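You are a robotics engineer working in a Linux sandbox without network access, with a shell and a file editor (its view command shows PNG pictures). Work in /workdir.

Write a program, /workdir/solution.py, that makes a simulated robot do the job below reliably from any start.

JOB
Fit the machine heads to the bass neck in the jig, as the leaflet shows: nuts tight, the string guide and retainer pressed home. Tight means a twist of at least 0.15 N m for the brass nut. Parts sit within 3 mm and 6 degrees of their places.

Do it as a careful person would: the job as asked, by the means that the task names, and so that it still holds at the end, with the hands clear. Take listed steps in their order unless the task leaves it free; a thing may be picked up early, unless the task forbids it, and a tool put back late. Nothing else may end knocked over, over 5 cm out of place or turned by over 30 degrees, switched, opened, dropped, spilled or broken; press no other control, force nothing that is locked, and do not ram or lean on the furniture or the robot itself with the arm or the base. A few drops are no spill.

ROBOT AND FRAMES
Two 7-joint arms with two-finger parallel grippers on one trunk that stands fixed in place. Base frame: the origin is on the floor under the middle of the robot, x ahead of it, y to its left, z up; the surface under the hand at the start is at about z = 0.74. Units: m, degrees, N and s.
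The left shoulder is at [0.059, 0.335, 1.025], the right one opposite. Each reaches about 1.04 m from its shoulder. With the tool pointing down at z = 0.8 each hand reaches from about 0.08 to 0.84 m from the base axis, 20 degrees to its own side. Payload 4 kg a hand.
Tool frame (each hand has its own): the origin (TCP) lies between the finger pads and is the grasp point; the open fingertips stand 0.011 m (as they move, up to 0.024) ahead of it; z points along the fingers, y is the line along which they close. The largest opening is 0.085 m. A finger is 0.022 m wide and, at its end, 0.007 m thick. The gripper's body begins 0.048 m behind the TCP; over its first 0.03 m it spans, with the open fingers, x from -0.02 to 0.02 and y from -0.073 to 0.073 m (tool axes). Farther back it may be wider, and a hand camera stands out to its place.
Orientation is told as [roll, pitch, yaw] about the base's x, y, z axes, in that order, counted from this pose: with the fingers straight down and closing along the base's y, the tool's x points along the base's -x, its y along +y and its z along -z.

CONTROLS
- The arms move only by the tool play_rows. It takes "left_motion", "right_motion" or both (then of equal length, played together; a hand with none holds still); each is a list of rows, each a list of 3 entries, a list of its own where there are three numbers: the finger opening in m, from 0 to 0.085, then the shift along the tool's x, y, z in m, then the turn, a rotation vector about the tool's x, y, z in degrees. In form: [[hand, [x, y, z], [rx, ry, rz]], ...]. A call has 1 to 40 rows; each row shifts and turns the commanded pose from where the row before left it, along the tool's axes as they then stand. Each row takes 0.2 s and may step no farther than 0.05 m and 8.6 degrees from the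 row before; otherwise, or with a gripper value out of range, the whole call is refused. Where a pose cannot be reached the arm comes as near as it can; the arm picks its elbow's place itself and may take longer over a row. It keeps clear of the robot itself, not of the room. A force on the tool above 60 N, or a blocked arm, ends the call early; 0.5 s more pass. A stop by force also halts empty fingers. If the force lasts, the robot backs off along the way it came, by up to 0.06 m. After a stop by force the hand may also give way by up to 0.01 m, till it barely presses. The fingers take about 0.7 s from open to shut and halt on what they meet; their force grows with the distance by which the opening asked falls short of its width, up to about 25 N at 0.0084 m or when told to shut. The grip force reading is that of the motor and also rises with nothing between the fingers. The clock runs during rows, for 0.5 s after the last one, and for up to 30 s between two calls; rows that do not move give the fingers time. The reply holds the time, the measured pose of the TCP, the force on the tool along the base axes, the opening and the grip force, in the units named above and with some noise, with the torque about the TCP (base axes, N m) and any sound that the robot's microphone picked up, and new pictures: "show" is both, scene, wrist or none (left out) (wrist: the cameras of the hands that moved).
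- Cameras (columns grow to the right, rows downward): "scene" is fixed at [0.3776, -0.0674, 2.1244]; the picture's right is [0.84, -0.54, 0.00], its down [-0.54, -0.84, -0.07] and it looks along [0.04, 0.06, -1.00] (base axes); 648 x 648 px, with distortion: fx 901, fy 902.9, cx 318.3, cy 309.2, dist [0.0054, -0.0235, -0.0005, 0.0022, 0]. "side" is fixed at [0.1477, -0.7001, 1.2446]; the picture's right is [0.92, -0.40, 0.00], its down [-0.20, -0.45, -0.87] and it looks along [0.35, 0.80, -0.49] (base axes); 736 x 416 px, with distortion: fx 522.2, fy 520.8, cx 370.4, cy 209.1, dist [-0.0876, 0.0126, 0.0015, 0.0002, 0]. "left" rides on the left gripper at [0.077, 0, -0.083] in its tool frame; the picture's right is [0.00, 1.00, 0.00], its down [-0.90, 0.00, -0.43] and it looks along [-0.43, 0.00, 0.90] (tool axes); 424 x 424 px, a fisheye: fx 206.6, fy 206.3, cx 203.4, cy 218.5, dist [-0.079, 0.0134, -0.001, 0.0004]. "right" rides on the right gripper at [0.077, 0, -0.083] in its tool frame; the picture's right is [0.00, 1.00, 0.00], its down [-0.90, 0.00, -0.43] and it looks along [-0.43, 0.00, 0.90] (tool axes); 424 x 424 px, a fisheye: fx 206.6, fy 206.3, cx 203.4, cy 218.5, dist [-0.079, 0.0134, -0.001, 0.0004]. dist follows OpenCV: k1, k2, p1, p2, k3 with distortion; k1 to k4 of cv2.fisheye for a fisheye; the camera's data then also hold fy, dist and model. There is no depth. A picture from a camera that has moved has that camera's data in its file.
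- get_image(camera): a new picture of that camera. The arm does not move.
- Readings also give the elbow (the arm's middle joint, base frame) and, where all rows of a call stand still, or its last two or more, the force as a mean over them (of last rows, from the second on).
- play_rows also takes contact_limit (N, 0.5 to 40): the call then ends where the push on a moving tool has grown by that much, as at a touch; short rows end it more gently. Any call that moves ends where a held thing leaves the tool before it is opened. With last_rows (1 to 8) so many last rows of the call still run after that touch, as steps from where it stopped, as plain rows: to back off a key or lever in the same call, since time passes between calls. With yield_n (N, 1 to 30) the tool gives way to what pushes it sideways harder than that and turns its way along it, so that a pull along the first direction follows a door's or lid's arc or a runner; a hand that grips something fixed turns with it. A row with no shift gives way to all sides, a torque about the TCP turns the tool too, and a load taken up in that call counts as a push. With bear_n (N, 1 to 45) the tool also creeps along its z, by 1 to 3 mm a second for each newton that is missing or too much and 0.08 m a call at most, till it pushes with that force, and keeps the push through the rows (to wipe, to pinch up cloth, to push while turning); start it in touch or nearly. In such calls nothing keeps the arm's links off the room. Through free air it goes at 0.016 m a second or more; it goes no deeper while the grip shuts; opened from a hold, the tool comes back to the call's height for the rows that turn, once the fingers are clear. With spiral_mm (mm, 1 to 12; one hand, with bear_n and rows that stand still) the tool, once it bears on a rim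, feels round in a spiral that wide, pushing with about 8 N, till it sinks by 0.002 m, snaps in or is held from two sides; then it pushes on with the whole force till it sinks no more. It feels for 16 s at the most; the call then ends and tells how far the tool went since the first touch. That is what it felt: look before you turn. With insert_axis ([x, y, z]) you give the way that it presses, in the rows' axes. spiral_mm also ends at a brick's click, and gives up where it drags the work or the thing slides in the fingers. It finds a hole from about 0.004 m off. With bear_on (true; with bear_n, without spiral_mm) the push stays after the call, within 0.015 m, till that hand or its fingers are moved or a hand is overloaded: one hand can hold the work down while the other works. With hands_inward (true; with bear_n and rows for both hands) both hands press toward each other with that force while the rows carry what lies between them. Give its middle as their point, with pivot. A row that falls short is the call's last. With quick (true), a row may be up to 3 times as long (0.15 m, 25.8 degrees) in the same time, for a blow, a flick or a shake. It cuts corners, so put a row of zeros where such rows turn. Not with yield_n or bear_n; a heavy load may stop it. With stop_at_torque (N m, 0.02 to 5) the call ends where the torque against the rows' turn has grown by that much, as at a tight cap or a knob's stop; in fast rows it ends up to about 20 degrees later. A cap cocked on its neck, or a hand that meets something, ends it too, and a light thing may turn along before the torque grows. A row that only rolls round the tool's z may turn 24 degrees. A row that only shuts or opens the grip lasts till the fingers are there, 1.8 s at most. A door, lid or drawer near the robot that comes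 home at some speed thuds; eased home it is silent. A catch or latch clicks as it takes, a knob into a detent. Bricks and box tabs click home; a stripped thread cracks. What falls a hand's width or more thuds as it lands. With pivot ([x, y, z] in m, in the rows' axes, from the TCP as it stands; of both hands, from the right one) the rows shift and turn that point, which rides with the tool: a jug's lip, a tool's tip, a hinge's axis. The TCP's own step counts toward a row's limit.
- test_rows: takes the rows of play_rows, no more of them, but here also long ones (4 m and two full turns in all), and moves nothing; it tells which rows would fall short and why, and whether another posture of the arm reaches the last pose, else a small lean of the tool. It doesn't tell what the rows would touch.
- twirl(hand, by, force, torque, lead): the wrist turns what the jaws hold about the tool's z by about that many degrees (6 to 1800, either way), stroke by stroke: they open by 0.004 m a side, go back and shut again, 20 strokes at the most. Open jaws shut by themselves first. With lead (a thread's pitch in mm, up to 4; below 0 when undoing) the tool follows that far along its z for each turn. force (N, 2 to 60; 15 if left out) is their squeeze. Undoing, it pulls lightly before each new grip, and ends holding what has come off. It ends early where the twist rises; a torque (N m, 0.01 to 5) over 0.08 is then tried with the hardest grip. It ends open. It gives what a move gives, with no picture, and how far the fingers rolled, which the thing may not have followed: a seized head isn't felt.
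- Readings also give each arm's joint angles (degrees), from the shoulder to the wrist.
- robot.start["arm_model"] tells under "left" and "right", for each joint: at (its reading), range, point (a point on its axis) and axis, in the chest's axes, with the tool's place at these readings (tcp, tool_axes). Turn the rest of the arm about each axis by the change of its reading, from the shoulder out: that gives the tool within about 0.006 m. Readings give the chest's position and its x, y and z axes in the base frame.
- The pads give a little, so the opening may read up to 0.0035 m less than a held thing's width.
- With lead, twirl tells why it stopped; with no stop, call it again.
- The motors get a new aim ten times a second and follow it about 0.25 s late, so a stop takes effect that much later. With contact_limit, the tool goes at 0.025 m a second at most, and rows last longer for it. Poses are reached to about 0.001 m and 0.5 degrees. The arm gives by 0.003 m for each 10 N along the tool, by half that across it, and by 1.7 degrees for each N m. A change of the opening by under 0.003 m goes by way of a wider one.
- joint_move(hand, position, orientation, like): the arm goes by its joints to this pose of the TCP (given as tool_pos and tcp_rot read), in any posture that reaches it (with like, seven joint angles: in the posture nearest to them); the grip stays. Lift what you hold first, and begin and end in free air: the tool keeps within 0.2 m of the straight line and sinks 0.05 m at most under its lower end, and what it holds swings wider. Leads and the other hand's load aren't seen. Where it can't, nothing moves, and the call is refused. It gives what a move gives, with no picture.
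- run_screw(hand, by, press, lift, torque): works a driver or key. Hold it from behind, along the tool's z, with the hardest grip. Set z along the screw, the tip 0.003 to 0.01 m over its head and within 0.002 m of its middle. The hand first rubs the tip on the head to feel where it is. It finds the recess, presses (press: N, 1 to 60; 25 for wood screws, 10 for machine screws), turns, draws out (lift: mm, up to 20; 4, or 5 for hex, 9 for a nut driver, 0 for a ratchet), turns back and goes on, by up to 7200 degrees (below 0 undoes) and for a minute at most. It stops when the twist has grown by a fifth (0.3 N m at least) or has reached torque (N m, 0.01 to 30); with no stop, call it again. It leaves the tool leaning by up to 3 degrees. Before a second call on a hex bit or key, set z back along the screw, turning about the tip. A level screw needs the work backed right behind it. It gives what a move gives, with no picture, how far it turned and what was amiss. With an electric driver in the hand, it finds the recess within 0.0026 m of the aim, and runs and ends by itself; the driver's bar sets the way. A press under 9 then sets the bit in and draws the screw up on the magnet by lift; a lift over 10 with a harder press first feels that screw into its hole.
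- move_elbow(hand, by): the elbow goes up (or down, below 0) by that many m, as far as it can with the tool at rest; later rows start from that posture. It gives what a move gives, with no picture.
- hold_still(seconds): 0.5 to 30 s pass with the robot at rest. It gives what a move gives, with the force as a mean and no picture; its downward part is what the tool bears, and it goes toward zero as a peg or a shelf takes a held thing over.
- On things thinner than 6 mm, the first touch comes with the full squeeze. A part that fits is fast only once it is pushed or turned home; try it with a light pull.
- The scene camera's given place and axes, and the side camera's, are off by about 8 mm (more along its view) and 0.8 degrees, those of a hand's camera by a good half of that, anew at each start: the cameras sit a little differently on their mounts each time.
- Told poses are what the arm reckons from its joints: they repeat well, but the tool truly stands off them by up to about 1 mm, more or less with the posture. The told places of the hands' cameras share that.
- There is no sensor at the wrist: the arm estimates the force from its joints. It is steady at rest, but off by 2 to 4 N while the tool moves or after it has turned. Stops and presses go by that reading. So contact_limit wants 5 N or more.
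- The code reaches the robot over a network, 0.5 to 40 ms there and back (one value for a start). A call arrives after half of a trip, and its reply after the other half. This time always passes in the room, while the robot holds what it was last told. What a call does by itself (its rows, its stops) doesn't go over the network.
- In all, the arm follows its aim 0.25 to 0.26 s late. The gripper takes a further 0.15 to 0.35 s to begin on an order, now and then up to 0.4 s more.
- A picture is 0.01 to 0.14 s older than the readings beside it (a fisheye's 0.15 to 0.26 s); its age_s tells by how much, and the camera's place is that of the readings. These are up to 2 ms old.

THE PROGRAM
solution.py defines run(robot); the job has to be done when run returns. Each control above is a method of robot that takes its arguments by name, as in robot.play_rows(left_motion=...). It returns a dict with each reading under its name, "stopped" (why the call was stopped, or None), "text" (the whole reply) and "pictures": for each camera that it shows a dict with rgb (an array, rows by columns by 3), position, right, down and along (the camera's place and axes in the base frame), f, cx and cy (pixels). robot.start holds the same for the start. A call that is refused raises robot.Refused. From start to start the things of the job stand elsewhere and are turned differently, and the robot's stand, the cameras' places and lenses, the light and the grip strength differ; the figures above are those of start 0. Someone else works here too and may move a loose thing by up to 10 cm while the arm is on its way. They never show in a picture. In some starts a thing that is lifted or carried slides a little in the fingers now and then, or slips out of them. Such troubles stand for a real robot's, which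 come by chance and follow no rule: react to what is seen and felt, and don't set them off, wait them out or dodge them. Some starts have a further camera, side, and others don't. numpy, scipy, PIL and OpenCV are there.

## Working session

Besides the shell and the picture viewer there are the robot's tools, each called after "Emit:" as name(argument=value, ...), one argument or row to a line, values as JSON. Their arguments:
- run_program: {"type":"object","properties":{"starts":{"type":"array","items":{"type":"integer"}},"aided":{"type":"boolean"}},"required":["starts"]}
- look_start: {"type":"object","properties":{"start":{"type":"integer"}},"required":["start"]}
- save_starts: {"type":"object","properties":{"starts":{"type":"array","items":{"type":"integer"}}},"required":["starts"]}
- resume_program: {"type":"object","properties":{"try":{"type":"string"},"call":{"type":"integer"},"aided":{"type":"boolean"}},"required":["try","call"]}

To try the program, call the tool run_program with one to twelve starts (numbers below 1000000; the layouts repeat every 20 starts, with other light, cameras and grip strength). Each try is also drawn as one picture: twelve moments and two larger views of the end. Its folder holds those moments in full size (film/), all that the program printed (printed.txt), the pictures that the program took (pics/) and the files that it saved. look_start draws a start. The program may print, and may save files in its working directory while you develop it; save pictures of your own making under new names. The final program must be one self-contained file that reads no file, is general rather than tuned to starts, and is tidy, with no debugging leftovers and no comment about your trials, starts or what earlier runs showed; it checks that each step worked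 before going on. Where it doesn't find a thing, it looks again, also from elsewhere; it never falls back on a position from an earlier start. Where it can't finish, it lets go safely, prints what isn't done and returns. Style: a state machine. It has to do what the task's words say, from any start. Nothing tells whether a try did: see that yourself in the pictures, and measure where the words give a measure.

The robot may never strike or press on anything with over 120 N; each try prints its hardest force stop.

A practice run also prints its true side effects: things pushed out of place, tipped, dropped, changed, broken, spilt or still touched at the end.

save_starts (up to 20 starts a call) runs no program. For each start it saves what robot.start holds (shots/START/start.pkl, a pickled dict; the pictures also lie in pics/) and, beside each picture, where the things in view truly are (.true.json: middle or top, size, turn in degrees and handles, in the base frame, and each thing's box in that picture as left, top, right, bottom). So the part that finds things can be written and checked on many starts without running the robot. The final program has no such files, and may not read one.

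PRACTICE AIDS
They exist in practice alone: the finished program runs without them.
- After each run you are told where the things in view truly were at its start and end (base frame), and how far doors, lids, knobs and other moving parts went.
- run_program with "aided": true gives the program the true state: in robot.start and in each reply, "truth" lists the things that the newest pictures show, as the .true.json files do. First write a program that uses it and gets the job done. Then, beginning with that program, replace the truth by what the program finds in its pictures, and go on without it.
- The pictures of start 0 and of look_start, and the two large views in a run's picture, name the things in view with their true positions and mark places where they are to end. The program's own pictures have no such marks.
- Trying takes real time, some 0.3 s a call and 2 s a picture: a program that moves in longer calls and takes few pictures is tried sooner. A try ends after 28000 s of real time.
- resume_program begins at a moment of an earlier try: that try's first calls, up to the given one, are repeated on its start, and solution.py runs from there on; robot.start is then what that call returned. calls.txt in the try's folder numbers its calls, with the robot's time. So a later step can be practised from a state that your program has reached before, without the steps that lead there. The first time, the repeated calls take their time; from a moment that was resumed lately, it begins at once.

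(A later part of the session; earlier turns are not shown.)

```bash
cd /workdir && cat src/30_fit.py src/35_find.py src/40_bench.py
```

```text
# ---------------------------------------------------------------- fitting shapes to the edges in pictures

@dataclass
class Edges:
    """Edge points of a shape, each with the pixel at which a picture shows it."""
    points: np.ndarray
    pixels: np.ndarray
    across: np.ndarray
    weights: np.ndarray
    sureness: np.ndarray

    def misses(self, view, place):
        return ((view.project(apply(place, self.points)) - self.pixels) * self.across).sum(1)


def mirrors_bench(shape, place, eye):
    """For each edge point of a polished shape, whether the faces beside it show nothing but the bench."""
    rays = (apply(place, shape.points) - eye)[:, None]
    normals = unit(shape.faces) @ place[:3, :3].T
    facing = (rays * normals).sum(2)
    return ((facing > 0) | (rays[..., 2] < 2 * facing * normals[..., 2])).all(1)


def find_edges(view, shape, place, reach, others=(), kind=None):
    """Look up to `reach` pixels across each edge in sight for a step in colour; with a kind, for a step
    that suits its material."""
    index, on_outline, beside = shape.edges_seen_from(apply(inverse(place), view.eye))
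    points = apply(place, shape.points[index])
    keep = view.sees(points)
    for other in others:
        keep &= ~other.hides(view.eye, points)
    index, on_outline, beside, points = index[keep], on_outline[keep], beside[keep], points[keep]
    pixels = view.project(points)
    along = view.project(apply(place, shape.points[index] + 0.1 * shape.tangents[index])) - pixels
    outward = view.project(apply(place, shape.points[index] + 0.1 * shape.faces[index].sum(1))) - pixels
    across = unit(along[:, ::-1] * (1, -1))
    across *= np.where((across * outward).sum(1, keepdims=True) < 0, -1, 1)

    steps = np.arange(-reach - 1.5, reach + 1.6, 0.25)
    line = pixels[:, None] + steps[:, None] * across[:, None]
    slope = ndimage.gaussian_filter1d(sample(view.rgb, line, cv2.INTER_CUBIC), 2.0, axis=1, order=1, mode="nearest")
    strength = 4 * np.linalg.norm(slope, axis=2)
    before, here, after = strength[:, :-2], strength[:, 1:-1], strength[:, 2:]
    merit = here / (here + 25) * (here >= before) * (here >= after) * (sample(view.open_area, line)[:, 1:-1] > 0.99)
    sureness = np.interp(beside * view.focal[0], (0.2, 0.8, 2.2, 3.5), (0.5, 0.1, 0.1, 1))
    if kind:
        likeness = sample(view.likeness(kind.material), line)
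        fall = -ndimage.gaussian_filter1d(likeness, 3.0, axis=1, order=1, mode="nearest")
        merit *= np.where(on_outline[:, None], np.clip(0.3 + 12 * fall[:, 1:-1], 0.1, 1.2), 0.7)
    if kind and kind.polished:
        sureness[mirrors_bench(shape, place, view.eye)[index]] *= 0.2
    best = np.arange(len(index)), (merit * np.maximum(1 - (steps[1:-1] / (reach + 0.5)) ** 2, 0)).argmax(1)
    shift = steps[1:-1][best[1]] + 0.125 * ((before - after) / np.minimum(before - 2 * here + after, -1e-3))[best]
    weights = merit[best] * (np.abs(shift) <= reach) * np.minimum(np.linalg.norm(along, axis=1) * 10, 1)
    return Edges(shape.points[index], pixels + np.clip(shift, -reach, reach)[:, None] * across, across,
                 weights * sureness, sureness)


def fit_edges(shape, views, places, spread, reaches, others=(), kind=None):
    """Find the change that lays a shape on its edges. `places` turns a change into the shape's pose for
    each view; `spread` is how large a change is expected. Gives the change and how well the edges match."""
    spread = np.asarray(spread, float)
    change = np.zeros(len(spread))
    for reach in reaches:
        found = [find_edges(view, shape, place, reach, others, kind)
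                 for view, place in zip(views, places(change * spread))]
        weights = np.concatenate([edges.weights for edges in found] + [[]])
        if len(weights) < 6:
            return change * spread, 0.0
        trials = [np.concatenate([edges.misses(*pair) for edges, *pair in zip(found, views, places(trial * spread))])
                  for trial in change + 0.02 * np.eye(len(spread) + 1, len(spread), -1)]
        slopes = np.transpose(trials[1:] - trials[0]) / 0.02
        at_zero = trials[0] - slopes @ change
        for tolerance in (1.0, 0.5, 0.3, 0.2, 0.2):
            trust = weights / (1 + ((at_zero + slopes @ change) / (tolerance * reach)) ** 2)
            change = -np.linalg.solve((slopes.T * trust) @ slopes + np.eye(len(spread)), (slopes.T * trust) @ at_zero)
    sureness = np.concatenate([edges.sureness for edges in found])
    matched = np.minimum(weights / 0.2, sureness) * np.exp(-((at_zero + slopes @ change) / 0.8) ** 2)
    return change * spread, float(matched.sum() / sureness.sum())


# ---------------------------------------------------------------- finding things

@dataclass
class Sighting:
    place: np.ndarray
    contrast: float = 0.0
    match: float = 0.0
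    belief: float = 1.0

    @property
    def score(self):
        return self.contrast * self.match * self.belief


def level_grid(centre, radius, grain):
    """A level square of points about a centre; x grows with the column, y with the row."""
    ticks = np.arange(-round(radius / grain), round(radius / grain) + 1) * grain
    return np.stack(np.meshgrid(ticks, ticks, [0.0]), -1)[:, :, 0] + centre


def cast(eye, points, z):
    """Where the lines from the eye through the points meet the level z."""
    return eye[:2] + (points[..., :2] - eye[:2]) * (z - eye[2]) / np.minimum(points[..., 2:] - eye[2], -10)


def stencil(kind, place, eye, level, radius):
    """Weights over a level grid that take the mean around a thing from the mean inside it."""
    cells = round(radius / kind.grain)
    middle = cast(eye, apply(place, kind.marker.middle), level)

    def outline(points):
        pixels = (cast(eye, apply(place, points), level) - middle) / kind.grain + cells
        return paint(np.zeros((2 * cells + 1,) * 2, np.float32), pixels, 1)

    inside = np.max([outline(solid.rims) for solid in (kind.shape if kind.small else kind.marker).solids], 0)
    for hole in kind.shape.holes:
        inside *= 1 - outline(hole.rims[0]) * outline(hole.rims[1])
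    around = cv2.dilate(inside, cv2.getStructuringElement(cv2.MORPH_ELLIPSE, (9, 9))) - inside
    if kind.polished:
        inside = np.max([kind.polished[number] * outline(solid.upper_corners(place[2, :3]))
                         if number in kind.polished else outline(solid.rims)
                         for number, solid in enumerate(kind.marker.solids)], 0)
    return inside / max(inside.sum(), 1) - around / max(around.sum(), 1)


def stencil_radius(kind, view, centre):
    return 4 * kind.grain + kind.marker.radius / max(0.6, unit(view.eye - centre)[2])


def match_silhouettes(kind, views, centre, radius, floors):
    """The likeliest poses within a radius of the centre, resting at one of the floor heights; best first."""
    spots = level_grid((*centre[:2], 0), radius, kind.grain)
    spots = np.stack([spots + (0, 0, floor) for floor in floors])
    sizes = [stencil_radius(kind, view, centre) for view in views]
    patches = [sample(view.likeness(kind.material), view.project(level_grid(centre, radius + size + 25, kind.grain)))
               for view, size in zip(views, sizes)]
    seen = np.maximum(sum(view.sees(spots) for view in views), min(1.5, len(views)))

    def best_with(attitude):
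        resting = frame(attitude, -attitude @ kind.marker.middle)
        resting = raised(resting, -apply(resting, kind.shape.points)[:, 2].min())
        middles = spots + apply(resting, kind.marker.middle)
        place = pose(*centre[:2], min(floors, key=lambda floor: abs(floor + 5 - centre[2]))) @ resting
        total = 0
        for view, size, patch in zip(views, sizes, patches):
            contrast = cv2.matchTemplate(patch, stencil(kind, place, view.eye, centre[2], size), cv2.TM_CCORR)
            cells = (cast(view.eye, middles, centre[2]) - centre[:2]) / kind.grain + len(contrast) // 2
            total += sample(contrast, cells) / seen
        best = np.unravel_index(total.argmax(), total.shape)
        return Sighting(pose(*spots[best]) @ resting, total[best])

    guesses = []
    for attitudes in kind.attitudes:
        first, *rest = sorted(map(best_with, attitudes), key=lambda guess: -guess.contrast)
        guesses += [first] + [guess for guess in rest if np.linalg.norm(change_between(first.place, guess.place)) > 60][:1]
    guesses.sort(key=lambda guess: -guess.contrast)
    return [guess.place @ pose(yaw=yaw) for guess in guesses if guess.contrast >= guesses[0].contrast - 0.15
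            for yaw in ((0,) if kind.small else (0, -2, 2, -4, 4))]


def contrast_of(kind, place, views):
    """How much more of its material the pictures show inside a thing's outline than around it."""
    centre = apply(place, kind.marker.middle)
    contrasts = []
    for view in views:
        if view.sees([centre])[0]:
            size = stencil_radius(kind, view, centre)
            patch = sample(view.likeness(kind.material), view.project(level_grid(centre, size, kind.grain)))
            contrasts.append((patch * stencil(kind, place, view.eye, centre[2], size)).sum())
    return float(np.mean(contrasts or 0))


def refine(kind, place, views, spread, reach=3.0, others=(), about=None):
    """Fit a pose to the edges. `spread` is the doubt about it along and about the axes of the frame
    `about`; by default those are the bench's axes through the thing's middle."""
    if about is None:
        about = pose(*apply(place, kind.marker.middle))

    def changed(change):
        return about @ nudged(np.eye(4), change) @ inverse(about) @ place

    reaches = np.geomspace(reach, 1.5, 2 + round(np.log2(reach)))
    change, match = fit_edges(kind.shape, views, lambda c: [changed(c)] * len(views), np.maximum(spread, 1e-3),
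                              reaches, others, kind if kind.small else None)
    return Sighting(changed(change), contrast_of(kind, changed(change), views), match)


def fit_mount(views, jig_place, mount):
    """Fit the jig's place and the camera's mount on the hand together. Gives both and how well the edges match."""
    def changed(change):
        return nudged(jig_place, np.r_[change[:2], 0, 0, 0, change[2]]), nudged(mount, change[3:])

    def places(further):
        place, new_mount = changed(total + further)
        return [view.camera @ inverse(view.hand @ new_mount) @ place for view in views]

    total = np.zeros(9)
    for shape, reaches in ((JIG.marker, (20, 14, 10, 6, 4, 3, 2)), (JIG.shape, (4, 3, 2, 1.5))):
        change, match = fit_edges(shape, views, places, (15, 15, 3, 4, 4, 7, 0.5, 0.5, 0.5), reaches)
        total += change
    return *changed(total), match


def gap_below(kind, place, others):
    """How far a thing would float over what is under it; below 0 if it would be sunk into something."""
    points = apply(place, kind.shape.points)
    return min([points[:, 2].min()] + [other.distance(points).min() for other in others if other.kind is not HEAD])


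def leans_on(kind, place, others):
    """Whether a thing comes near something with more than its foot."""
    points = apply(place, kind.shape.points)
    near = np.minimum((points[:, 2] - points[:, 2].min() - 3) / 1.5, 4)
    return any(((other.distance(points) < near) & (near > 0)).any() for other in others)


def thread_shown(place, views):
    """How much the pictures show steel where a machine head has its thread, which mirrors nothing."""
    return np.mean([sample(view.likeness("steel"), view.project(apply(place, THREAD))) for view in views] or 0)


def laid_flat(kind, place, floors):
    """The nearest pose in which the thing rests by itself on one of the floors, with the angle and the
    height that it takes to get there."""
    ups = [place[:3, :3] @ pose(0, 0, 0, 0, *tilt)[2, :3] for tilt in ((0, 0),) + kind.rests]
    up = max(ups, key=lambda way: way[2])
    angle = np.degrees(np.arccos(min(up[2], 1)))
    attitude = turn(angle * unit(np.cross(up, (0, 0, 1)))) @ place[:3, :3]
    flat = frame(attitude, apply(place, kind.marker.middle) - attitude @ kind.marker.middle)
    gap = min(np.subtract(floors, apply(flat, kind.shape.points)[:, 2].min()), key=abs)
    return raised(flat, gap), angle, gap


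def best_fit(kind, views, guesses, floors, others=()):
    """The best sighting that any of the guessed poses leads to. Poses that lean on nothing, float or
    sink into something are believed less."""
    sightings = []
    shift, spin = 2 * kind.grain, np.degrees(3 * kind.grain / kind.marker.radius)
    for guess in guesses:
        spread = (shift, shift, shift * bool(kind.wobble), kind.wobble, kind.wobble, spin)
        sighting = refine(kind, guess, views, spread, 2 + 2 * kind.grain, others)
        sightings.append(sighting)
        flat, angle, gap = laid_flat(kind, sighting.place, floors)
        if angle < 20 and abs(gap) < 7:
            sighting.belief = 0.85
            sightings.append(refine(kind, flat, views, (shift, shift, 0.1, 0, 0, spin), 1 + 2 * kind.grain, others))
        elif not leans_on(kind, sighting.place, others):
            sighting.belief = np.interp(angle, (35, 65), (0.7, 0.35))
    for sighting in sightings if kind.small else ():
        sighting.belief *= np.interp(abs(gap_below(kind, sighting.place, others)), (1.5, 4), (1, 0.7))
        if kind is HEAD:
            sighting.belief *= np.interp(thread_shown(sighting.place, views), (0.35, 0.7), (0.5, 1))
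    return max(sightings, key=lambda sighting: sighting.score)


def turned_about_posts(guesses):
    """Poses of a machine head with its key all round, for the first few guesses whose posts point apart."""
    distinct = []
    for guess in guesses:
        if all(guess[:3, 2] @ other[:3, 2] < 0.8 for other in distinct):
            distinct.append(guess)
    return [guess @ pose(yaw=yaw) for guess in distinct[:4] for yaw in range(0, 360, 20)]


def notches_shown(place, views):
    """Of the two poses of the guide that have the same outline, the one with its notches where the
    pictures show dark gaps; in doubt the upright one."""
    def darkness(guess):
        gaps, *teeth = [sum(sample(view.rgb, view.project(apply(guess, NOTCHES + (0, shift, 0)))).sum() for view in views)
                        for shift in (0, -3, 3)]
        return 0.04 * guess[2, 2] - gaps / (np.mean(teeth) + 1)

    return max(place, place @ pose(z=GUIDE.shape.high[2], pitch=180), key=darkness)


def plan_view(views, material, grid):
    """How much each point of a grid looks like a material, going mostly by the nearest pictures."""
    total = weight = 1e-9
    for view in views:
        pixels = view.project(grid)
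        nearness = (200 / np.linalg.norm((grid - view.eye) * (1.5, 1.5, 1), axis=-1)) ** 6
        total = total + nearness * sample(view.likeness(material), pixels)
        weight = weight + nearness * sample(view.open_area, pixels)
    return np.float32(total / (weight + 1e-4))


# ---------------------------------------------------------------- what lies where

PLAN_GRAIN = 3.0
PLAN = level_grid((540, -30, 0), 600, PLAN_GRAIN)[:, 70:-70]
LEAST_SCORE = 0.14
GOOD_MATCH = 0.65
SIGHT_RANGE = 330.0
NECK_FLOORS = (22, 0, 28, 50)


class Bench:
    """The things found so far, and a plan of where the bench top shows. `foreign` keeps, for each kind,
    a plan of what looks like its material but is none of its parts."""

    def __init__(self):
        self.things = []
        self.bare = np.zeros(PLAN.shape[:2], bool)
        self.top = np.ones(PLAN.shape[:2], np.uint8)
        self.clutter = np.zeros(PLAN.shape[:2], np.uint8)
        self.foreign = {}

    def all(self, kind):
        return [thing for thing in self.things if thing.kind is kind]

    def one(self, kind):
        return next(iter(self.all(kind)), None)

    def near(self, point, radius, without=None):
        return [thing for thing in self.things if thing is not without and thing.distance(np.array([point]))[0] < radius]

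    def behind_neck(self, eye, point):
        """Whether the neck stands between an eye and a place beside it."""
        around = level_grid(point, 6, 6).reshape(-1, 3)
        return any(neck.distance(around).min() > 0 and neck.hides(eye, around).any() for neck in self.all(NECK))

    def nearest_views(self, views, point, count):
        seeing = [view for view in views
                  if np.linalg.norm(view.eye - point) < SIGHT_RANGE and view.sees(level_grid(point, 12, 12)).all()]
        clear = [view for view in seeing if not self.behind_neck(view.eye, point)]
        return sorted(clear or seeing, key=lambda view: np.linalg.norm((view.eye - point) * (1.5, 1.5, 1)))[:count]

    def tops(self, spots, things):
        return np.max([thing.tops(spots) for thing in things] + [np.zeros(len(spots))], 0)

    def floors(self, centre, radius, without=None):
        """The heights at which a part can rest near a place."""
        spots = level_grid(centre, radius, radius / 8)[..., :2].reshape(-1, 2)
        large = [thing for thing in self.near(centre, radius + 60, without) if not thing.kind.small]
        tops = np.sort(self.tops(spots, large))
        levels = np.split(tops, np.flatnonzero(np.diff(tops) > 0.7) + 1)
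        return sorted({0.0, *(float(np.median(level)) for level in levels if len(level) > 4 and level[0] < 60)})

    def chart(self, views):
        """Note where the bench top shows, and how high unknown things on it are taken to be."""
        self.bare |= cv2.blur(plan_view(views, "bench", PLAN), (2, 2)) > 0.55
        patches = cv2.morphologyEx(np.uint8(self.bare), cv2.MORPH_OPEN, np.ones((7, 7)))
        labels = cv2.connectedComponents(cv2.dilate(patches, np.ones((5, 5))) | np.uint8(self.bare))[1] * patches
        main = np.argwhere(labels == np.bincount(labels.ravel(), minlength=2)[1:].argmax() + 1)
        if len(main):
            self.top = paint(np.zeros_like(patches), cv2.boxPoints(cv2.minAreaRect(np.float32(main[:, ::-1]))), 1)
        known = cv2.dilate(self._covered(self.things), np.ones((13, 13)))
        unknown = cv2.erode(self.top, np.ones((7, 7))) & ~self.bare & (1 - known)
        self.clutter = np.maximum(15 * cv2.morphologyEx(unknown, cv2.MORPH_OPEN, np.ones((2, 2))),
                                  70 * cv2.morphologyEx(unknown, cv2.MORPH_OPEN, np.ones((20, 20))))

    def note_foreign(self, kind, views):
        """To be called when all parts of a kind are accounted for."""
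        parts = cv2.dilate(self._covered(thing for thing in self.things if thing.kind.wobble), np.ones((5, 5)))
        self.foreign[kind] = cv2.dilate(plan_view(views, kind.material, PLAN + (0, 0, 5)) * (1 - parts), np.ones((3, 3)))

    def free_spot(self, part, reserved):
        """A spot on the bare bench with room around it, not far from the part and within reach of both arms."""
        others = [thing for thing in self.things if thing is not part]
        free = self.top & (self.clutter == 0) & (1 - self._covered(others + reserved))
        room = PLAN_GRAIN * cv2.distanceTransform(np.uint8(free), cv2.DIST_L2, 5) - part.kind.shape.radius
        way, outlying = (np.linalg.norm(PLAN[..., :2] - point, axis=2) for point in (part.middle[:2], (500, 0)))
        merit = np.minimum(room, 45 + tilt_of(part.place) / 4) - 0.03 * way - 0.15 * np.maximum(outlying - 200, 0)
        return PLAN.reshape(-1, 3)[merit.argmax(), :2]

    def _covered(self, things):
        covered = np.zeros_like(self.top)
        for thing in things:
            for solid in thing.kind.shape.solids:
                paint(covered, self._cells(apply(thing.place, solid.rims)), 1)
        return covered

    @staticmethod
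    def _cells(points):
        return (np.asarray(points)[..., :2] - PLAN[0, 0, :2]) / PLAN_GRAIN

    def read(self, plan, points):
        return sample(plan, self._cells(points), cv2.INTER_NEAREST)

    def find_large(self, kind, views):
        """Search the whole bench for a large thing; the neck may lie at several heights."""
        sightings = []
        for floor in NECK_FLOORS if kind is NECK else (0,):
            if all(sighting.match < GOOD_MATCH for sighting in sightings):
                sightings.append(self._find_resting_at(kind, views, floor))
        return max(sightings, key=lambda sighting: sighting.score)

    def _find_resting_at(self, kind, views, floor):
        centre = np.array([500.0, -50.0, floor + kind.marker.middle[2]])
        grid = level_grid(centre, 330 + kind.marker.radius, kind.grain)
        plan = plan_view(views, kind.material, grid)
        for jig in self.all(JIG) if floor < PLATE_TOP + GEARBOX_HEIGHT else ():
            plan *= jig.tops(grid[..., :2].reshape(-1, 2)).reshape(plan.shape) == 0
        guesses = []
        for attitude in kind.attitudes[0]:
            place = frame(attitude, centre - attitude @ kind.marker.middle)
            weights = stencil(kind, place, centre + (0, 0, 1e4), centre[2], kind.marker.radius + 4 * kind.grain)
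            _, contrast, _, (column, row) = cv2.minMaxLoc(cv2.filter2D(plan, -1, weights))
            guesses.append((contrast, row, column))
        centre = grid[max(guesses)[1:]]
        views = sorted(views, key=lambda view: np.linalg.norm(view.eye - centre))[:4]
        guesses = match_silhouettes(kind, views, centre, 15, [floor])
        half_turn = pose(*2 * kind.marker.middle[:2], yaw=180)
        return best_fit(kind, views, guesses + [guess @ half_turn for guess in guesses], [floor])

    def locate(self, kind, views, centre, radius, known=None):
        """The best sighting of a part within a radius of the centre, where it may be known already."""
        views = self.nearest_views(views, centre, 4)
        if not views:
            return Sighting(pose(*centre))
        floors, others = self.floors(centre, 20, known), self.near(centre, 60, known)
        guesses = match_silhouettes(kind, views, centre, radius, floors) + ([known.place] if known else [])
        sighting = best_fit(kind, views, guesses, floors, others)
        if kind is HEAD and sighting.contrast > 0.33 and sighting.score < 0.3:
            sighting = best_fit(kind, views, turned_about_posts([sighting.place] + guesses), floors, others)
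        if len(views) == 1:
            sighting.belief *= 0.8
        if kind is GUIDE:
            sighting.place = notches_shown(sighting.place, views)
        if kind in self.foreign:
            foreign = self.read(self.foreign[kind], apply(sighting.place, kind.marker.points)).mean()
            sighting.belief *= np.interp(foreign, (0.15, 0.5), (1, 0.55))
        return sighting

    def find_small(self, kind, views, wanted):
        """Search the pictures for parts of a kind that are not known yet; gives the best sightings first."""
        grid = PLAN + (0, 0, 10)
        grid[..., 2] = np.maximum(10, self.tops(PLAN[..., :2].reshape(-1, 2), self.all(NECK)).reshape(PLAN.shape[:2]))
        plan = plan_view(views, kind.material, grid)
        size = kind.marker.radius / PLAN_GRAIN
        blobs = cv2.GaussianBlur(plan, (0, 0), 0.4 * size) - cv2.GaussianBlur(plan, (0, 0), 1.2 * size)
        blobs *= (blobs == ndimage.maximum_filter(blobs, int(size) + 2)) & (self.top > 0) & (self.clutter < 50)
        found, faintest = [], 0.03
        for cell in np.argsort(-blobs, axis=None)[:60]:
            centre = grid.reshape(-1, 3)[cell]
            if blobs.flat[cell] < faintest:
                break
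            if not self._accounted_for(centre, kind, found):
                sighting = self.locate(kind, views, centre, 0.65 * kind.marker.radius + 3)
                if sighting.score > LEAST_SCORE and not self._is_double(sighting, kind, found):
                    found.append(sighting)
            if sum(sighting.score > 2 * LEAST_SCORE for sighting in found) >= wanted:
                faintest = max(faintest, 0.85 * blobs.flat[cell])
        return sorted(found, key=lambda sighting: -sighting.score)[:wanted]

    def _look_alikes(self, kind, found):
        alike = {"steel", "white"} if kind.material in ("steel", "white") else {kind.material}
        return ([thing for thing in self.things if thing.kind.material in alike and thing.kind.small]
                + [Thing(kind, sighting.place) for sighting in found])

    def _accounted_for(self, point, kind, found):
        """Whether a blob belongs to the leaflet or to a part that is known already."""
        around = level_grid(point, 15, 15)[..., :2].reshape(-1, 2)
        return self.tops([point[:2]], self._look_alikes(kind, found)).any() or self.tops(around, self.all(LEAFLET)).any()

    def _is_double(self, sighting, kind, found):
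        """Whether a sighting takes up the room of a part that is known already."""
        points = apply(sighting.place, kind.shape.points)
        return any(np.mean(part.distance(points) < 2.5) > 0.3 for part in self._look_alikes(kind, found))
```

```bash
cd /workdir && cat src/50_arm.py src/60_plan.py
```

```text
# ---------------------------------------------------------------- the arms

TOOL_AXES = np.diag([-1.0, 1.0, -1.0])
ROWS_PER_CALL = 40
ROW_TURN = 8.2
EASY_POSTURE = [0, 25, -35, 80, 15, 78, 120]
SQUEEZE = 9.0


class Rig:
    """The robot with its newest readings."""

    def __init__(self, robot):
        self.robot = robot
        self.readings = dict(robot.start)

    def call(self, control, **arguments):
        reply = getattr(self.robot, control)(**arguments)
        self.readings.update(reply)
        return reply


class Arm:
    """One arm with its gripper and camera. `aim` follows the pose that the robot was last told."""

    def __init__(self, rig, name):
        self.rig = rig
        self.name = name
        self.side = 1 if name == "left" else -1
        self.parking = pose(500, 540 * self.side, 330, 60 * self.side)
        self.calibrated = False
        self.aim = self.hand
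        self.asked_opening = min(WIDE_OPEN, self.opening)
        start = rig.robot.start
        self.mount = inverse(self.hand) @ told_camera_pose(start["pictures"][name])
        model = start["arm_model"][name]
        chest = frame(np.transpose(start["chest axes"]), np.multiply(start["chest position"], 1000) - BENCH_ORIGIN)
        joints = apply(chest, np.multiply([*model["point"], model["tcp"]], 1000))[[1, 3, 5, 7]]
        self.shoulder = joints[0]
        self.upper_arm, self.forearm, self.wrist_length = np.linalg.norm(np.diff(joints, axis=0), axis=1)

    def reading(self, name):
        return np.asarray(self.rig.readings[f"{self.name}_{name}"], float)

    @property
    def hand(self):
        roll, pitch, yaw = self.reading("tcp_rot")
        return pose(*(self.reading("tool_pos") * 1000 - BENCH_ORIGIN), yaw, pitch, roll)

    @property
    def opening(self):
        return float(self.reading("grip_width")) * 1000

    @property
    def twist(self):
        """The torque about the vertical. It has an offset that depends on the arm's posture."""
        return self.reading("moment")[2]

    # What the arm can reach

    def posture(self, hand):
        """For a hand pose, with the elbow up and a little out: the reach left over, the bend of the
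        wrist, and how far the last joint is wound from its stop."""
        line = apply(hand, (0, 0, self.wrist_length)) - self.shoulder
        span, way = np.linalg.norm(line), unit(line)
        spare = self.upper_arm + self.forearm - span
        along = min((span ** 2 + self.upper_arm ** 2 - self.forearm ** 2) / (2 * span), self.upper_arm)
        outward = self.side * unit(np.cross((0, 0, 1), way))
        bulge = unit(self.side * np.cross(way, outward) + 0.45 * outward)
        forearm = hand[:3, :3].T @ unit(line - along * way - np.sqrt(self.upper_arm ** 2 - along ** 2) * bulge)
        winding = self.side * -np.degrees(np.arctan2(forearm[1], forearm[0]))
        return spare, np.degrees(np.arccos(-forearm[2])), (winding + 15) % 360 - 15

    def strain(self, hand):
        """How awkward a hand pose is: 0 when easy, infinite when out of reach."""
        spare, bend, winding = self.posture(hand)
        least_winding = np.interp(spare, (20, 100), (15, -10))
        if spare < 6 or spare > 470 or bend > 108 or not least_winding < winding < 335:
            return np.inf
        return max(0, 35 - spare) / 10 + max(0, 30 - winding, winding - 300) / 15

    # Motion

    def path(self, start, end, stride):
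        """Hand poses from start to end, the last joint going the way round that it can."""
        yaw = wrap(yaw_of(end) - yaw_of(start))
        wound = self.side * (self.posture(end)[2] - self._winding(start))
        if abs(yaw) > 10 or apart(start, end) > 40:
            yaw += 360 * round((wound - yaw) / 360)
        leans = [turn_vector(pose(yaw=-yaw_of(p))[:3, :3] @ p[:3, :3]) for p in (start, end)]
        shift = end[:3, 3] - start[:3, 3]
        angle = np.hypot(yaw, np.linalg.norm(leans[1] - leans[0]))
        count = int(max(np.linalg.norm(shift) / stride, angle / ROW_TURN)) + 1
        pace = np.ones(count) if count < 3 else np.r_[0.35, 0.65, np.ones(count - 2), 0.65, 0.35]
        return [frame(pose(yaw=yaw_of(start) + share * yaw)[:3, :3] @ turn(leans[0] + share * (leans[1] - leans[0])),
                      start[:3, 3] + share * shift) for share in np.cumsum(pace) / pace.sum()]

    def _winding(self, hand):
        """The winding at a pose; near the present one it is read from the joint."""
        reckoned = self.posture(hand)[2]
        if apart(hand, self.hand) > 20 or abs(wrap(yaw_of(hand) - yaw_of(self.hand))) > 20:
            return reckoned
        return 180 - self.reading("joint angles")[6]

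    def _rows(self, goals, stride):
        rows, here = [], self.aim
        for goal in goals:
            for there in self.path(here, goal, stride):
                step = inverse(here) @ there
                rows.append([self.asked_opening / 1000, (TOOL_AXES @ step[:3, 3] / 1000).tolist(),
                             (TOOL_AXES @ turn_vector(step[:3, :3])).tolist()])
                here = there
        return rows

    def _still_rows(self, count):
        return [[self.asked_opening / 1000, [0.0] * 3, [0.0] * 3] for _ in range(count)]

    def _play(self, rows, **options):
        """Play rows; gives the reason if they were stopped."""
        for first in range(0, len(rows), ROWS_PER_CALL):
            motion = {f"{self.name}_motion": rows[first:first + ROWS_PER_CALL]}
            stopped = self.rig.call("play_rows", **motion, **options)["stopped"]
            if stopped:
                return stopped
        return None

    def move(self, *goals, stride=35.0, opening=None):
        """Go through the goals in free air."""
        if opening is not None:
            self.asked_opening = float(opening)
        stopped = self._play(self._rows(goals, stride) + self._still_rows(1))
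        miss = change_between(goals[-1], self.hand)
        if stopped or np.linalg.norm(miss[:3]) > 5 or np.linalg.norm(miss[3:]) > 2:
            self.aim = self.hand
            raise Setback(f"the {self.name} hand fell short of its goal ({stopped or 'out of reach'})")
        self.aim = nudged(goals[-1], 0.3 * miss)

    def rise(self, height, stride=20.0):
        """Come straight up out of a contact, after which the told pose is only roughly known."""
        stopped = self._play(self._rows([raised(self.aim, height)], stride) + self._still_rows(1))
        self.aim = self.hand
        if stopped:
            raise Setback(f"the {self.name} hand could not rise ({stopped})")

    def park(self):
        """Go high and out to the side, and undo there any twist that the shoulder has got into."""
        if apart(self.hand, self.parking) > 50:
            self.move(at_height(self.aim, max(self.aim[2, 3], 130)), at_height(self.aim, 200), self.parking, stride=48)
        swing, lift = self.reading("joint angles")[:2]
        if lift < 0 or abs(swing) > 100:
            self.rig.call("joint_move", hand=self.name, position=((self.parking[:3, 3] + BENCH_ORIGIN) / 1000).tolist(),
                          orientation=[0.0, 0.0, float(yaw_of(self.parking))], like=EASY_POSTURE)
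            self.aim = self.hand

    def home_in(self, goal, tolerance=0.3):
        """Go to the goal and work off what the friction in the joints leaves."""
        self.move(goal, stride=12)
        for _ in range(6):
            if apart(goal, self.hand) < tolerance:
                break
            self.aim = nudged(self.aim, 0.3 * change_between(self.aim, self.hand))
            self.move(goal)

    def feel_to(self, goal, limit=6.0, stride=1.5):
        """Go to the goal unless something is touched on the way; gives whether it was."""
        start = self.aim
        if not self._play(self._rows([goal], stride), contact_limit=limit):
            self.aim = goal
            return False
        way = change_between(start, goal)
        self.aim = nudged(start, way * (change_between(start, self.hand)[:3] @ way[:3]) / (way[:3] @ way[:3] + 1e-9))
        return True

    def ease_off(self, height):
        """Come up a little out of a touch."""
        self._play(self._rows([raised(self.aim, height)], 2))
        self.aim = raised(self.aim, height)

    def press(self, force):
        """Push along the fingers with a force."""
        self._play(self._still_rows(10), bear_n=force)
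        self.aim = self.hand

    def grip(self, opening):
        self.asked_opening = float(np.clip(opening, 0, WIDE_OPEN))
        self._play(self._still_rows(2))

    def holds(self, width):
        """Whether the fingers are squeezing something of about that width."""
        return self.asked_opening + 2.5 < self.opening < width + 4.2

    def roll(self, angle, step=24.0, sink=0.0):
        """Turn clockwise about the fingers, advancing along them by `sink`; gives the reason if stopped."""
        count = int(np.ceil(abs(angle) / step))
        stopped = self._play([[self.asked_opening / 1000, [0.0, 0.0, sink / count / 1000], [0.0, 0.0, angle / count]]] * count)
        self.aim = self.hand if stopped else self.aim @ pose(z=-sink, yaw=-angle)
        return stopped

    def look(self):
        picture = self.rig.call("get_image", camera=self.name)["pictures"][self.name]
        return View(picture, self.hand, self.mount, self.opening)


# ---------------------------------------------------------------- how the parts are handled

@dataclass
class Grip:
    """A way to hold a part: a point of it, the hand's yaws about it, the width there, how far the
    fingertips may reach past the point (best first) and the gap on each side of the open fingers.
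    The point may lie `sides` off the middle of the pads. Fingers that have touched down rise by `ease`
    before they close to `squeeze` less than the width. The part's tilt must lie within `tilts`. With a
    `roll` of 90 the fingers close on its top and bottom."""
    point: tuple
    yaws: range
    width: float
    bites: tuple
    gap: float
    cost: float = 0.0
    sides: tuple = (0, -4, 4, -8, 8)
    pitches: tuple = tuple(range(-180, 180, 15))
    ease: float = 0.7
    squeeze: float = SQUEEZE
    tilts: tuple = (0, 180)
    roll: float = 0.0


@dataclass
class Handling:
    """A part first meets its seat `entry` mm over it, may be let go `slack` mm over it, and fits it at
    `seat_yaws`. It goes there straight from a tilt of up to `direct_tilt`, and when set down it comes to
    rest upright from a tilt of up to `righting_tilt`."""
    grips: list
    entry: float
    slack: float
    seat_yaws: range
    direct_tilt: float
    righting_tilt: float


# The rounded fingertips ride over a washer that lies flat, unless they bear on their corners and squeeze gently.
CORNER_PINCH = Grip((0, 0, 1), range(0, 360, 15), 24, (0.7,), 5.5, cost=5, sides=(-10.5, 10.5),
                    pitches=(14, -14, 25, -25, 35, -35, 48, -48), ease=-2.5, squeeze=4.5, tilts=(0, 8))
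LOW_PINCH = Grip((0, 0, 1), range(0, 360, 15), 24, (2.2,), 5.5, cost=1.5, ease=-2.5, squeeze=4.5)
HANDLING = {
    HEAD: Handling([Grip((0, 0, 11), range(0, 360, 180), 28, (4.5, 3), 8),
                    Grip((0, 0, 30), range(0, 360, 15), 13.6, (8, 4), 8, cost=2)], 5, 3.5, range(1), 12, 16),
    NECK: Handling([Grip((x, 0, 15), range(0, 360, 180), 47.5, (11, 8), 12, abs(x - 188) / 10, pitches=(0,))
                    for x in (188, 170, 206)], 43.5, 3.5, range(1), 30, 5),
    WASHER: Handling([Grip((0, 0, 1), range(0, 360, 15), 24.8, (5, 3.5), 5.5), LOW_PINCH, CORNER_PINCH],
                     28.5, 6.5, range(0, 360, 30), 50, 60),
    NUT: Handling([Grip((0, 0, 4), range(30, 360, 60), 21, (4.5, 2.6, 1, -1.5), 6.5),
                   Grip((0, 0, 4), range(0, 360, 60), 24, (4.5, 2.6, 1, -1.5), 6.5, cost=2),
                   Grip((0, 0, 4), range(0, 360, 180), 8, (2, -3), 8, cost=3, tilts=(60, 120), roll=90)],
                  27, 9.5, range(0, 360, 30), 12, 45),
    GUIDE: Handling([Grip((0, 0, 7), range(90, 360, 180), 5.3, (3.5,), 8),
                     Grip((0, 0, 6.5), range(0, 360, 180), 44, (3, 2.2), 7, cost=2),
                     Grip((0, 0, 6.5), range(0, 360, 180), 44, (2.2,), 7, cost=3, sides=(-9.3, 9.3), ease=0)]
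                    + [Grip((0, y, 5.1), range(0, 360, 180), 10.3, (2.2,), 7, abs(y) / 10, tilts=(45, 135), roll=90)
                       for y in (0, -13, 13)],
                    6, 3.8, range(0, 360, 180), 12, 17),
    RETAINER: Handling([Grip((0, 0, 16), range(0, 360, 15), 16.8, (4.2, 2.6), 6.5)],
                       8, 6.9, range(0, 360, 30), 100, 100),
}


@dataclass
class Pick:
    """`grasp` is the hand's pose in the part's frame."""
    cost: float
    arm: Arm
    grasp: np.ndarray
    grip: Grip
    opening: float


@dataclass
class Move:
    cost: float
    pick: Pick
    target: np.ndarray


# ---------------------------------------------------------------- planning

CLEAR_HEIGHT = 82.0
MOST_LEAN = 62.0
MOST_COST = 26.0


class Planner:
    """Chooses hand poses that the arms can reach and that keep clear of what is on the bench."""

    def __init__(self, bench):
        self.bench = bench
        self.tried_picks = []

    def tried_before(self, part):
        """How often a hand has already come for the part where it lies now."""
        return sum(part.distance(apply(hand, [(0, 0, -20)]))[0] < 8 for hand in self.tried_picks)

    def room(self, hand, opening, things):
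        """The least distance of the gripper from the bench top, the wall and some things."""
        gripper = gripper_shape(round(opening))
        points, own = apply(hand, gripper.points), inverse(hand)
        room = min([points[:, 2].min()] + [LEAFLET.shape.high[0] - apply(inverse(leaflet.place), points)[:, 0].max()
                                           for leaflet in self.bench.all(LEAFLET)])
        for thing in things:
            distance = thing.distance(points).min()
            if 0 < distance < 30:
                distance = min(distance, gripper.distance(apply(own @ thing.place, thing.kind.shape.points)).min())
            room = min(room, distance - (3 if thing.kind is LEAFLET else 0))
            if room <= 0:
                break
        return room

    def crowding(self, pick, part, others):
        """The cost of coming down on a part and closing the fingers; infinite if something is in the way."""
        hand, room = part.place @ pick.grasp, np.inf
        for height, opening in [(2, pick.opening), (2, pick.grip.width), (14, pick.opening), (30, pick.opening)]:
            room = min(room, self.room(raised(hand, height), opening, others + [part] * (opening > pick.grip.width)))
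            if room < 1.8:
                return np.inf
        return 1.5 * max(0, 3.3 - room) + self.clutter_cost(hand, pick.opening)

    def clutter_cost(self, hand, opening):
        points = apply(hand, gripper_shape(round(opening)).points)
        clutter = self.bench.read(self.bench.clutter, points)
        return np.max(clutter * (clutter > points[:, 2] + 2)) / 8

    @staticmethod
    def awkwardness(arm, hand):
        strain = max(arm.strain(hand), arm.strain(at_height(hand, max(hand[2, 3], CLEAR_HEIGHT + 35))))
        return strain + tilt_of(hand) / 15 + max(0, -arm.side * hand[1, 3]) / 250

    def picks(self, part, arms):
        """All ways to take hold of a part that an arm can reach, cheapest first; the first arm is preferred."""
        picks = []
        grips = [grip for grip in HANDLING[part.kind].grips if grip.tilts[0] <= tilt_of(part.place) <= grip.tilts[1]]
        for grip, arm in product(grips, arms):
            for yaw, pitch in product(grip.yaws, grip.pitches):
                centred = pose(*grip.point, roll=grip.roll) @ pose(yaw=yaw, pitch=pitch)
                hand = part.place @ centred @ pose(z=tip_depth(grip.width))
                cost = self.awkwardness(arm, hand) if tilt_of(hand) < MOST_LEAN else np.inf
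                if cost > MOST_COST:
                    continue
                cost += grip.cost + 0.6 * arms.index(arm) + abs(arm.posture(hand)[2] - arm.posture(arm.aim)[2]) / 400
                cost += sum(1.5 for tried in self.tried_picks
                            if apart(tried, hand) < 20 and np.linalg.norm(change_between(tried, hand)) < 20)
                for bite, side, narrow in product(grip.bites, grip.sides, (False, True)):
                    off_centre = abs(side) - abs(grip.sides[0])
                    extra = 0.4 * (grip.bites[0] - bite) + 0.2 * off_centre + 0.03 * off_centre ** 2 + 0.8 * narrow
                    grasp = centred @ frame(np.eye(3), (side, 0, tip_depth(grip.width) - bite))
                    picks.append(Pick(cost + extra, arm, grasp, grip, grip.width + grip.gap * (2 - narrow)))
        return sorted(picks, key=lambda pick: pick.cost)

    def best_move(self, part, arms, targets):
        """The cheapest way to take a part to one of the poses that `targets` gives, with costs, for a pick."""
        best = Move(MOST_COST, None, None)
        around = self.bench.near(part.middle, 170 + part.kind.shape.radius, part)
        for pick in self.picks(part, arms):
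            if pick.cost >= best.cost:
                break
            so_far = pick.cost + self.crowding(pick, part, around)
            if so_far >= best.cost:
                continue
            moves = []
            for cost, target in targets(pick):
                spin = abs(pick.arm.posture(target @ pick.grasp)[2] - pick.arm.posture(part.place @ pick.grasp)[2])
                if part.kind.small or spin < 120:
                    cost += so_far + self.awkwardness(pick.arm, target @ pick.grasp) + spin / 400
                    moves.append(Move(cost, pick, target))
            for move in sorted(moves, key=lambda move: move.cost):
                if move.cost < best.cost:
                    others = self.bench.near(move.target[:3, 3], 170 + part.kind.shape.radius, part)
                    move.cost += self.crowding(pick, Thing(part.kind, move.target), others)
                    best = min(best, move, key=lambda move: move.cost)
        return best if best.pick else None

    def move_to_seat(self, part, arms, seat):
        """The move's target is the pose over the seat at which the part may be let go."""
        handling = HANDLING[part.kind]
        if tilt_of(part.place) > handling.direct_tilt:
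            return None
        targets = [(0, seat @ pose(z=handling.slack, yaw=yaw)) for yaw in handling.seat_yaws]
        return self.best_move(part, arms, lambda pick: targets)

    def move_aside(self, part, arms, reserved):
        """A move that sets a part down on a free spot away from the reserved places: upright if it can be
        done, else as it lies, with its top toward the side from which a leaning hand can right it."""
        spot = self.bench.free_spot(part, reserved)
        tilt = tilt_of(part.place)
        most_tilt = HANDLING[part.kind].righting_tilt if tilt < 110 else tilt - 65
        swing = wrap(self.open_side(part, spot, arms) - np.degrees(np.arctan2(*part.place[1::-1, 2])))

        def on_spot(place):
            points = apply(place, part.kind.shape.points)
            return pose(*spot - apply(place, part.kind.shape.middle)[:2], -points[:, 2].min()) @ place

        def targets(pick):
            for yaw, pitch in product((30, 90, 150), np.arange(-67.5, 68, 7.5)):
                place = pose(yaw=yaw * pick.arm.side, pitch=pitch) @ inverse(pick.grasp)
                for fall in (0, 2.5, 5) if tilt_of(place) < most_tilt else ():
                    yield 2.5 * (tilt_of(place) / most_tilt) ** 2 + fall / 2, raised(on_spot(place), fall)
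            if np.linalg.norm(spot - part.middle[:2]) > 50 or abs(swing) > 25:
                yield 13, on_spot(pose(yaw=swing) @ part.place)

        return self.best_move(part, arms, targets)

    def open_side(self, part, spot, arms):
        """The direction in which a hand over a spot can lean with most ease."""
        others = self.bench.near((*spot, 0), 250, part)

        def cost(yaw):
            hand = pose(*spot, 12, yaw + 180, -55) @ pose(z=tip_depth(30), yaw=180)
            return (min(self.awkwardness(arm, hand) for arm in arms) + self.clutter_cost(hand, 50)
                    + 10 * (self.room(hand, 50, others) < 2))

        return min(range(0, 360, 30), key=cost)

    def shift_neck(self, neck, arms, reserved):
        """A move that slides the neck along its cradle, off the reserved places."""
        others = reserved + [thing for thing in self.bench.things if thing.kind.small and neck.gap_to(thing) > 6]
        places = [(abs(shift) / 20, neck.place @ pose(shift)) for shift in (20, -20, 35, -35, 50, -50, 70, -70)]
        targets = [(cost, place) for cost, place in places if all(Thing(NECK, place).gap_to(other) > 6 for other in others)]
        return self.best_move(neck, arms, lambda pick: targets)

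    def pick_cost(self, part, arms, others):
        least = MOST_COST
        for pick in self.picks(part, arms):
            if pick.cost < least:
                least = min(least, pick.cost + self.crowding(pick, part, others))
        return least

    def hindrance(self, part, arms, loose):
        """The loose part, if any, without which this one would be much easier to get at."""
        around = self.bench.near(part.middle, 170 + part.kind.shape.radius, part)
        costs = {None: self.pick_cost(part, arms, around) - 2}
        for thing in around:
            if thing in loose and thing.gap_to(part) < 50:
                costs[thing] = self.pick_cost(part, arms, [other for other in around if other is not thing])
        return min(costs, key=costs.get)

    def way_out(self, part):
        """The shortest level shift after which a part can be lifted past whatever hangs over it."""
        points = apply(part.place, part.kind.shape.points)
        column = np.concatenate([points + (0, 0, height) for height in range(3, 60, 8)])
        others = self.bench.near(part.middle, 60 + part.kind.shape.radius, part)
        shifts = [apply(pose(yaw=yaw), (length, 0, 0)) for length in (8, 16, 26, 40) for yaw in range(0, 360, 45)]
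        for shift, gap in [(np.zeros(3), -1.5)] + [(shift, 2) for shift in shifts]:
            if all(other.distance(column + shift).min() > gap for other in others):
                return shift
        return np.zeros(3)

    @staticmethod
    def work_pose(arms, place, yaw, stroke=0.0):
        """The arm and the upright hand pose at a place, at the yaw give or take sixths of a turn, from which
        a clockwise stroke comes easiest."""
        options = []
        for arm, sixth in product(arms, range(6)):
            hands = [pose(*place[:3, 3], yaw + 60 * sixth - turned) for turned in np.linspace(0, stroke, 13)]
            winding = np.array([arm.posture(hand)[2] for hand in hands])
            cost = max(arm.strain(raised(hand, 20)) for hand in hands) + np.abs(winding - 165).max() / 100
            options.append((cost + 0.6 * arms.index(arm), arm, hands[0]))
        return min(options, key=lambda option: option[0])[1:]

    def viewpoints(self, arm, point, sides, height, yaw=None, others=()):
        """Hand poses that put the camera at a height over a point and to its sides, near a yaw if possible."""
        wanted = yaw_of(arm.aim) if yaw is None else yaw
        options = []
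        for yaw, pitch, lift in product(wanted + np.arange(-180, 180, 20), (0, -20, -40), (0, 40, 90)):
            hands = [pose(*point[:2], height + lift, yaw) @ pose(2.5 * pitch - 25, side, 0, 0, pitch)
                     @ pose(*-CAMERA_IN_HAND) for side in sides]
            cost = max(map(arm.strain, hands)) + abs(yaw - wanted) / 90 - pitch / 15 + lift / 25
            cost += sum(2 * self.bench.behind_neck(apply(hand, CAMERA_IN_HAND), point) for hand in hands)
            options.append((cost, [at_height(hand, max(hand[2, 3], CLEAR_HEIGHT + 25)) for hand in hands]))
        obstacles = self.bench.all(LEAFLET) + list(others)
        for cost, hands in sorted(options, key=lambda option: option[0]):
            if cost < np.inf and all(self.room(hand, WIDE_OPEN, obstacles) > 15 for hand in hands):
                return sorted(hands, key=lambda hand: apart(hand, arm.aim))
        return []

    def route(self, arm, goal, load=()):
        """Poses that lead up, over the parts and round the leaflet, and down to the goal. `load` are points
        of a held part in the hand's frame."""
        points = np.concatenate([gripper_shape(round(arm.opening)).points, gripper_shape(WIDE_OPEN).points, *load])[::3]
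        straight = [arm.aim] + arm.path(arm.aim, goal, 20)
        height = CLEAR_HEIGHT - min(apply(at_height(hand, 0), points)[:, 2].min() for hand in straight)
        detours = product(range(0, 301, 30), (0, 50, 100, 160), (len(straight) // 2, 0, -1))
        for lift, pull, where in sorted(detours, key=lambda detour: 3 * detour[0] + detour[1]):
            corners = [arm.aim] + [pose(-pull) @ straight[where]] * (pull > 0) + [goal]
            corners = [at_height(hand, max(hand[2, 3], height + lift)) for hand in corners]
            swept = np.concatenate([apply(hand, points) for leg in zip(corners, corners[1:]) for hand in arm.path(*leg, 20)])
            if all(leaflet.distance(swept).min() > 12 for leaflet in self.bench.all(LEAFLET)):
                return corners + [goal]
        raise Setback("there is no way past the leaflet")
```

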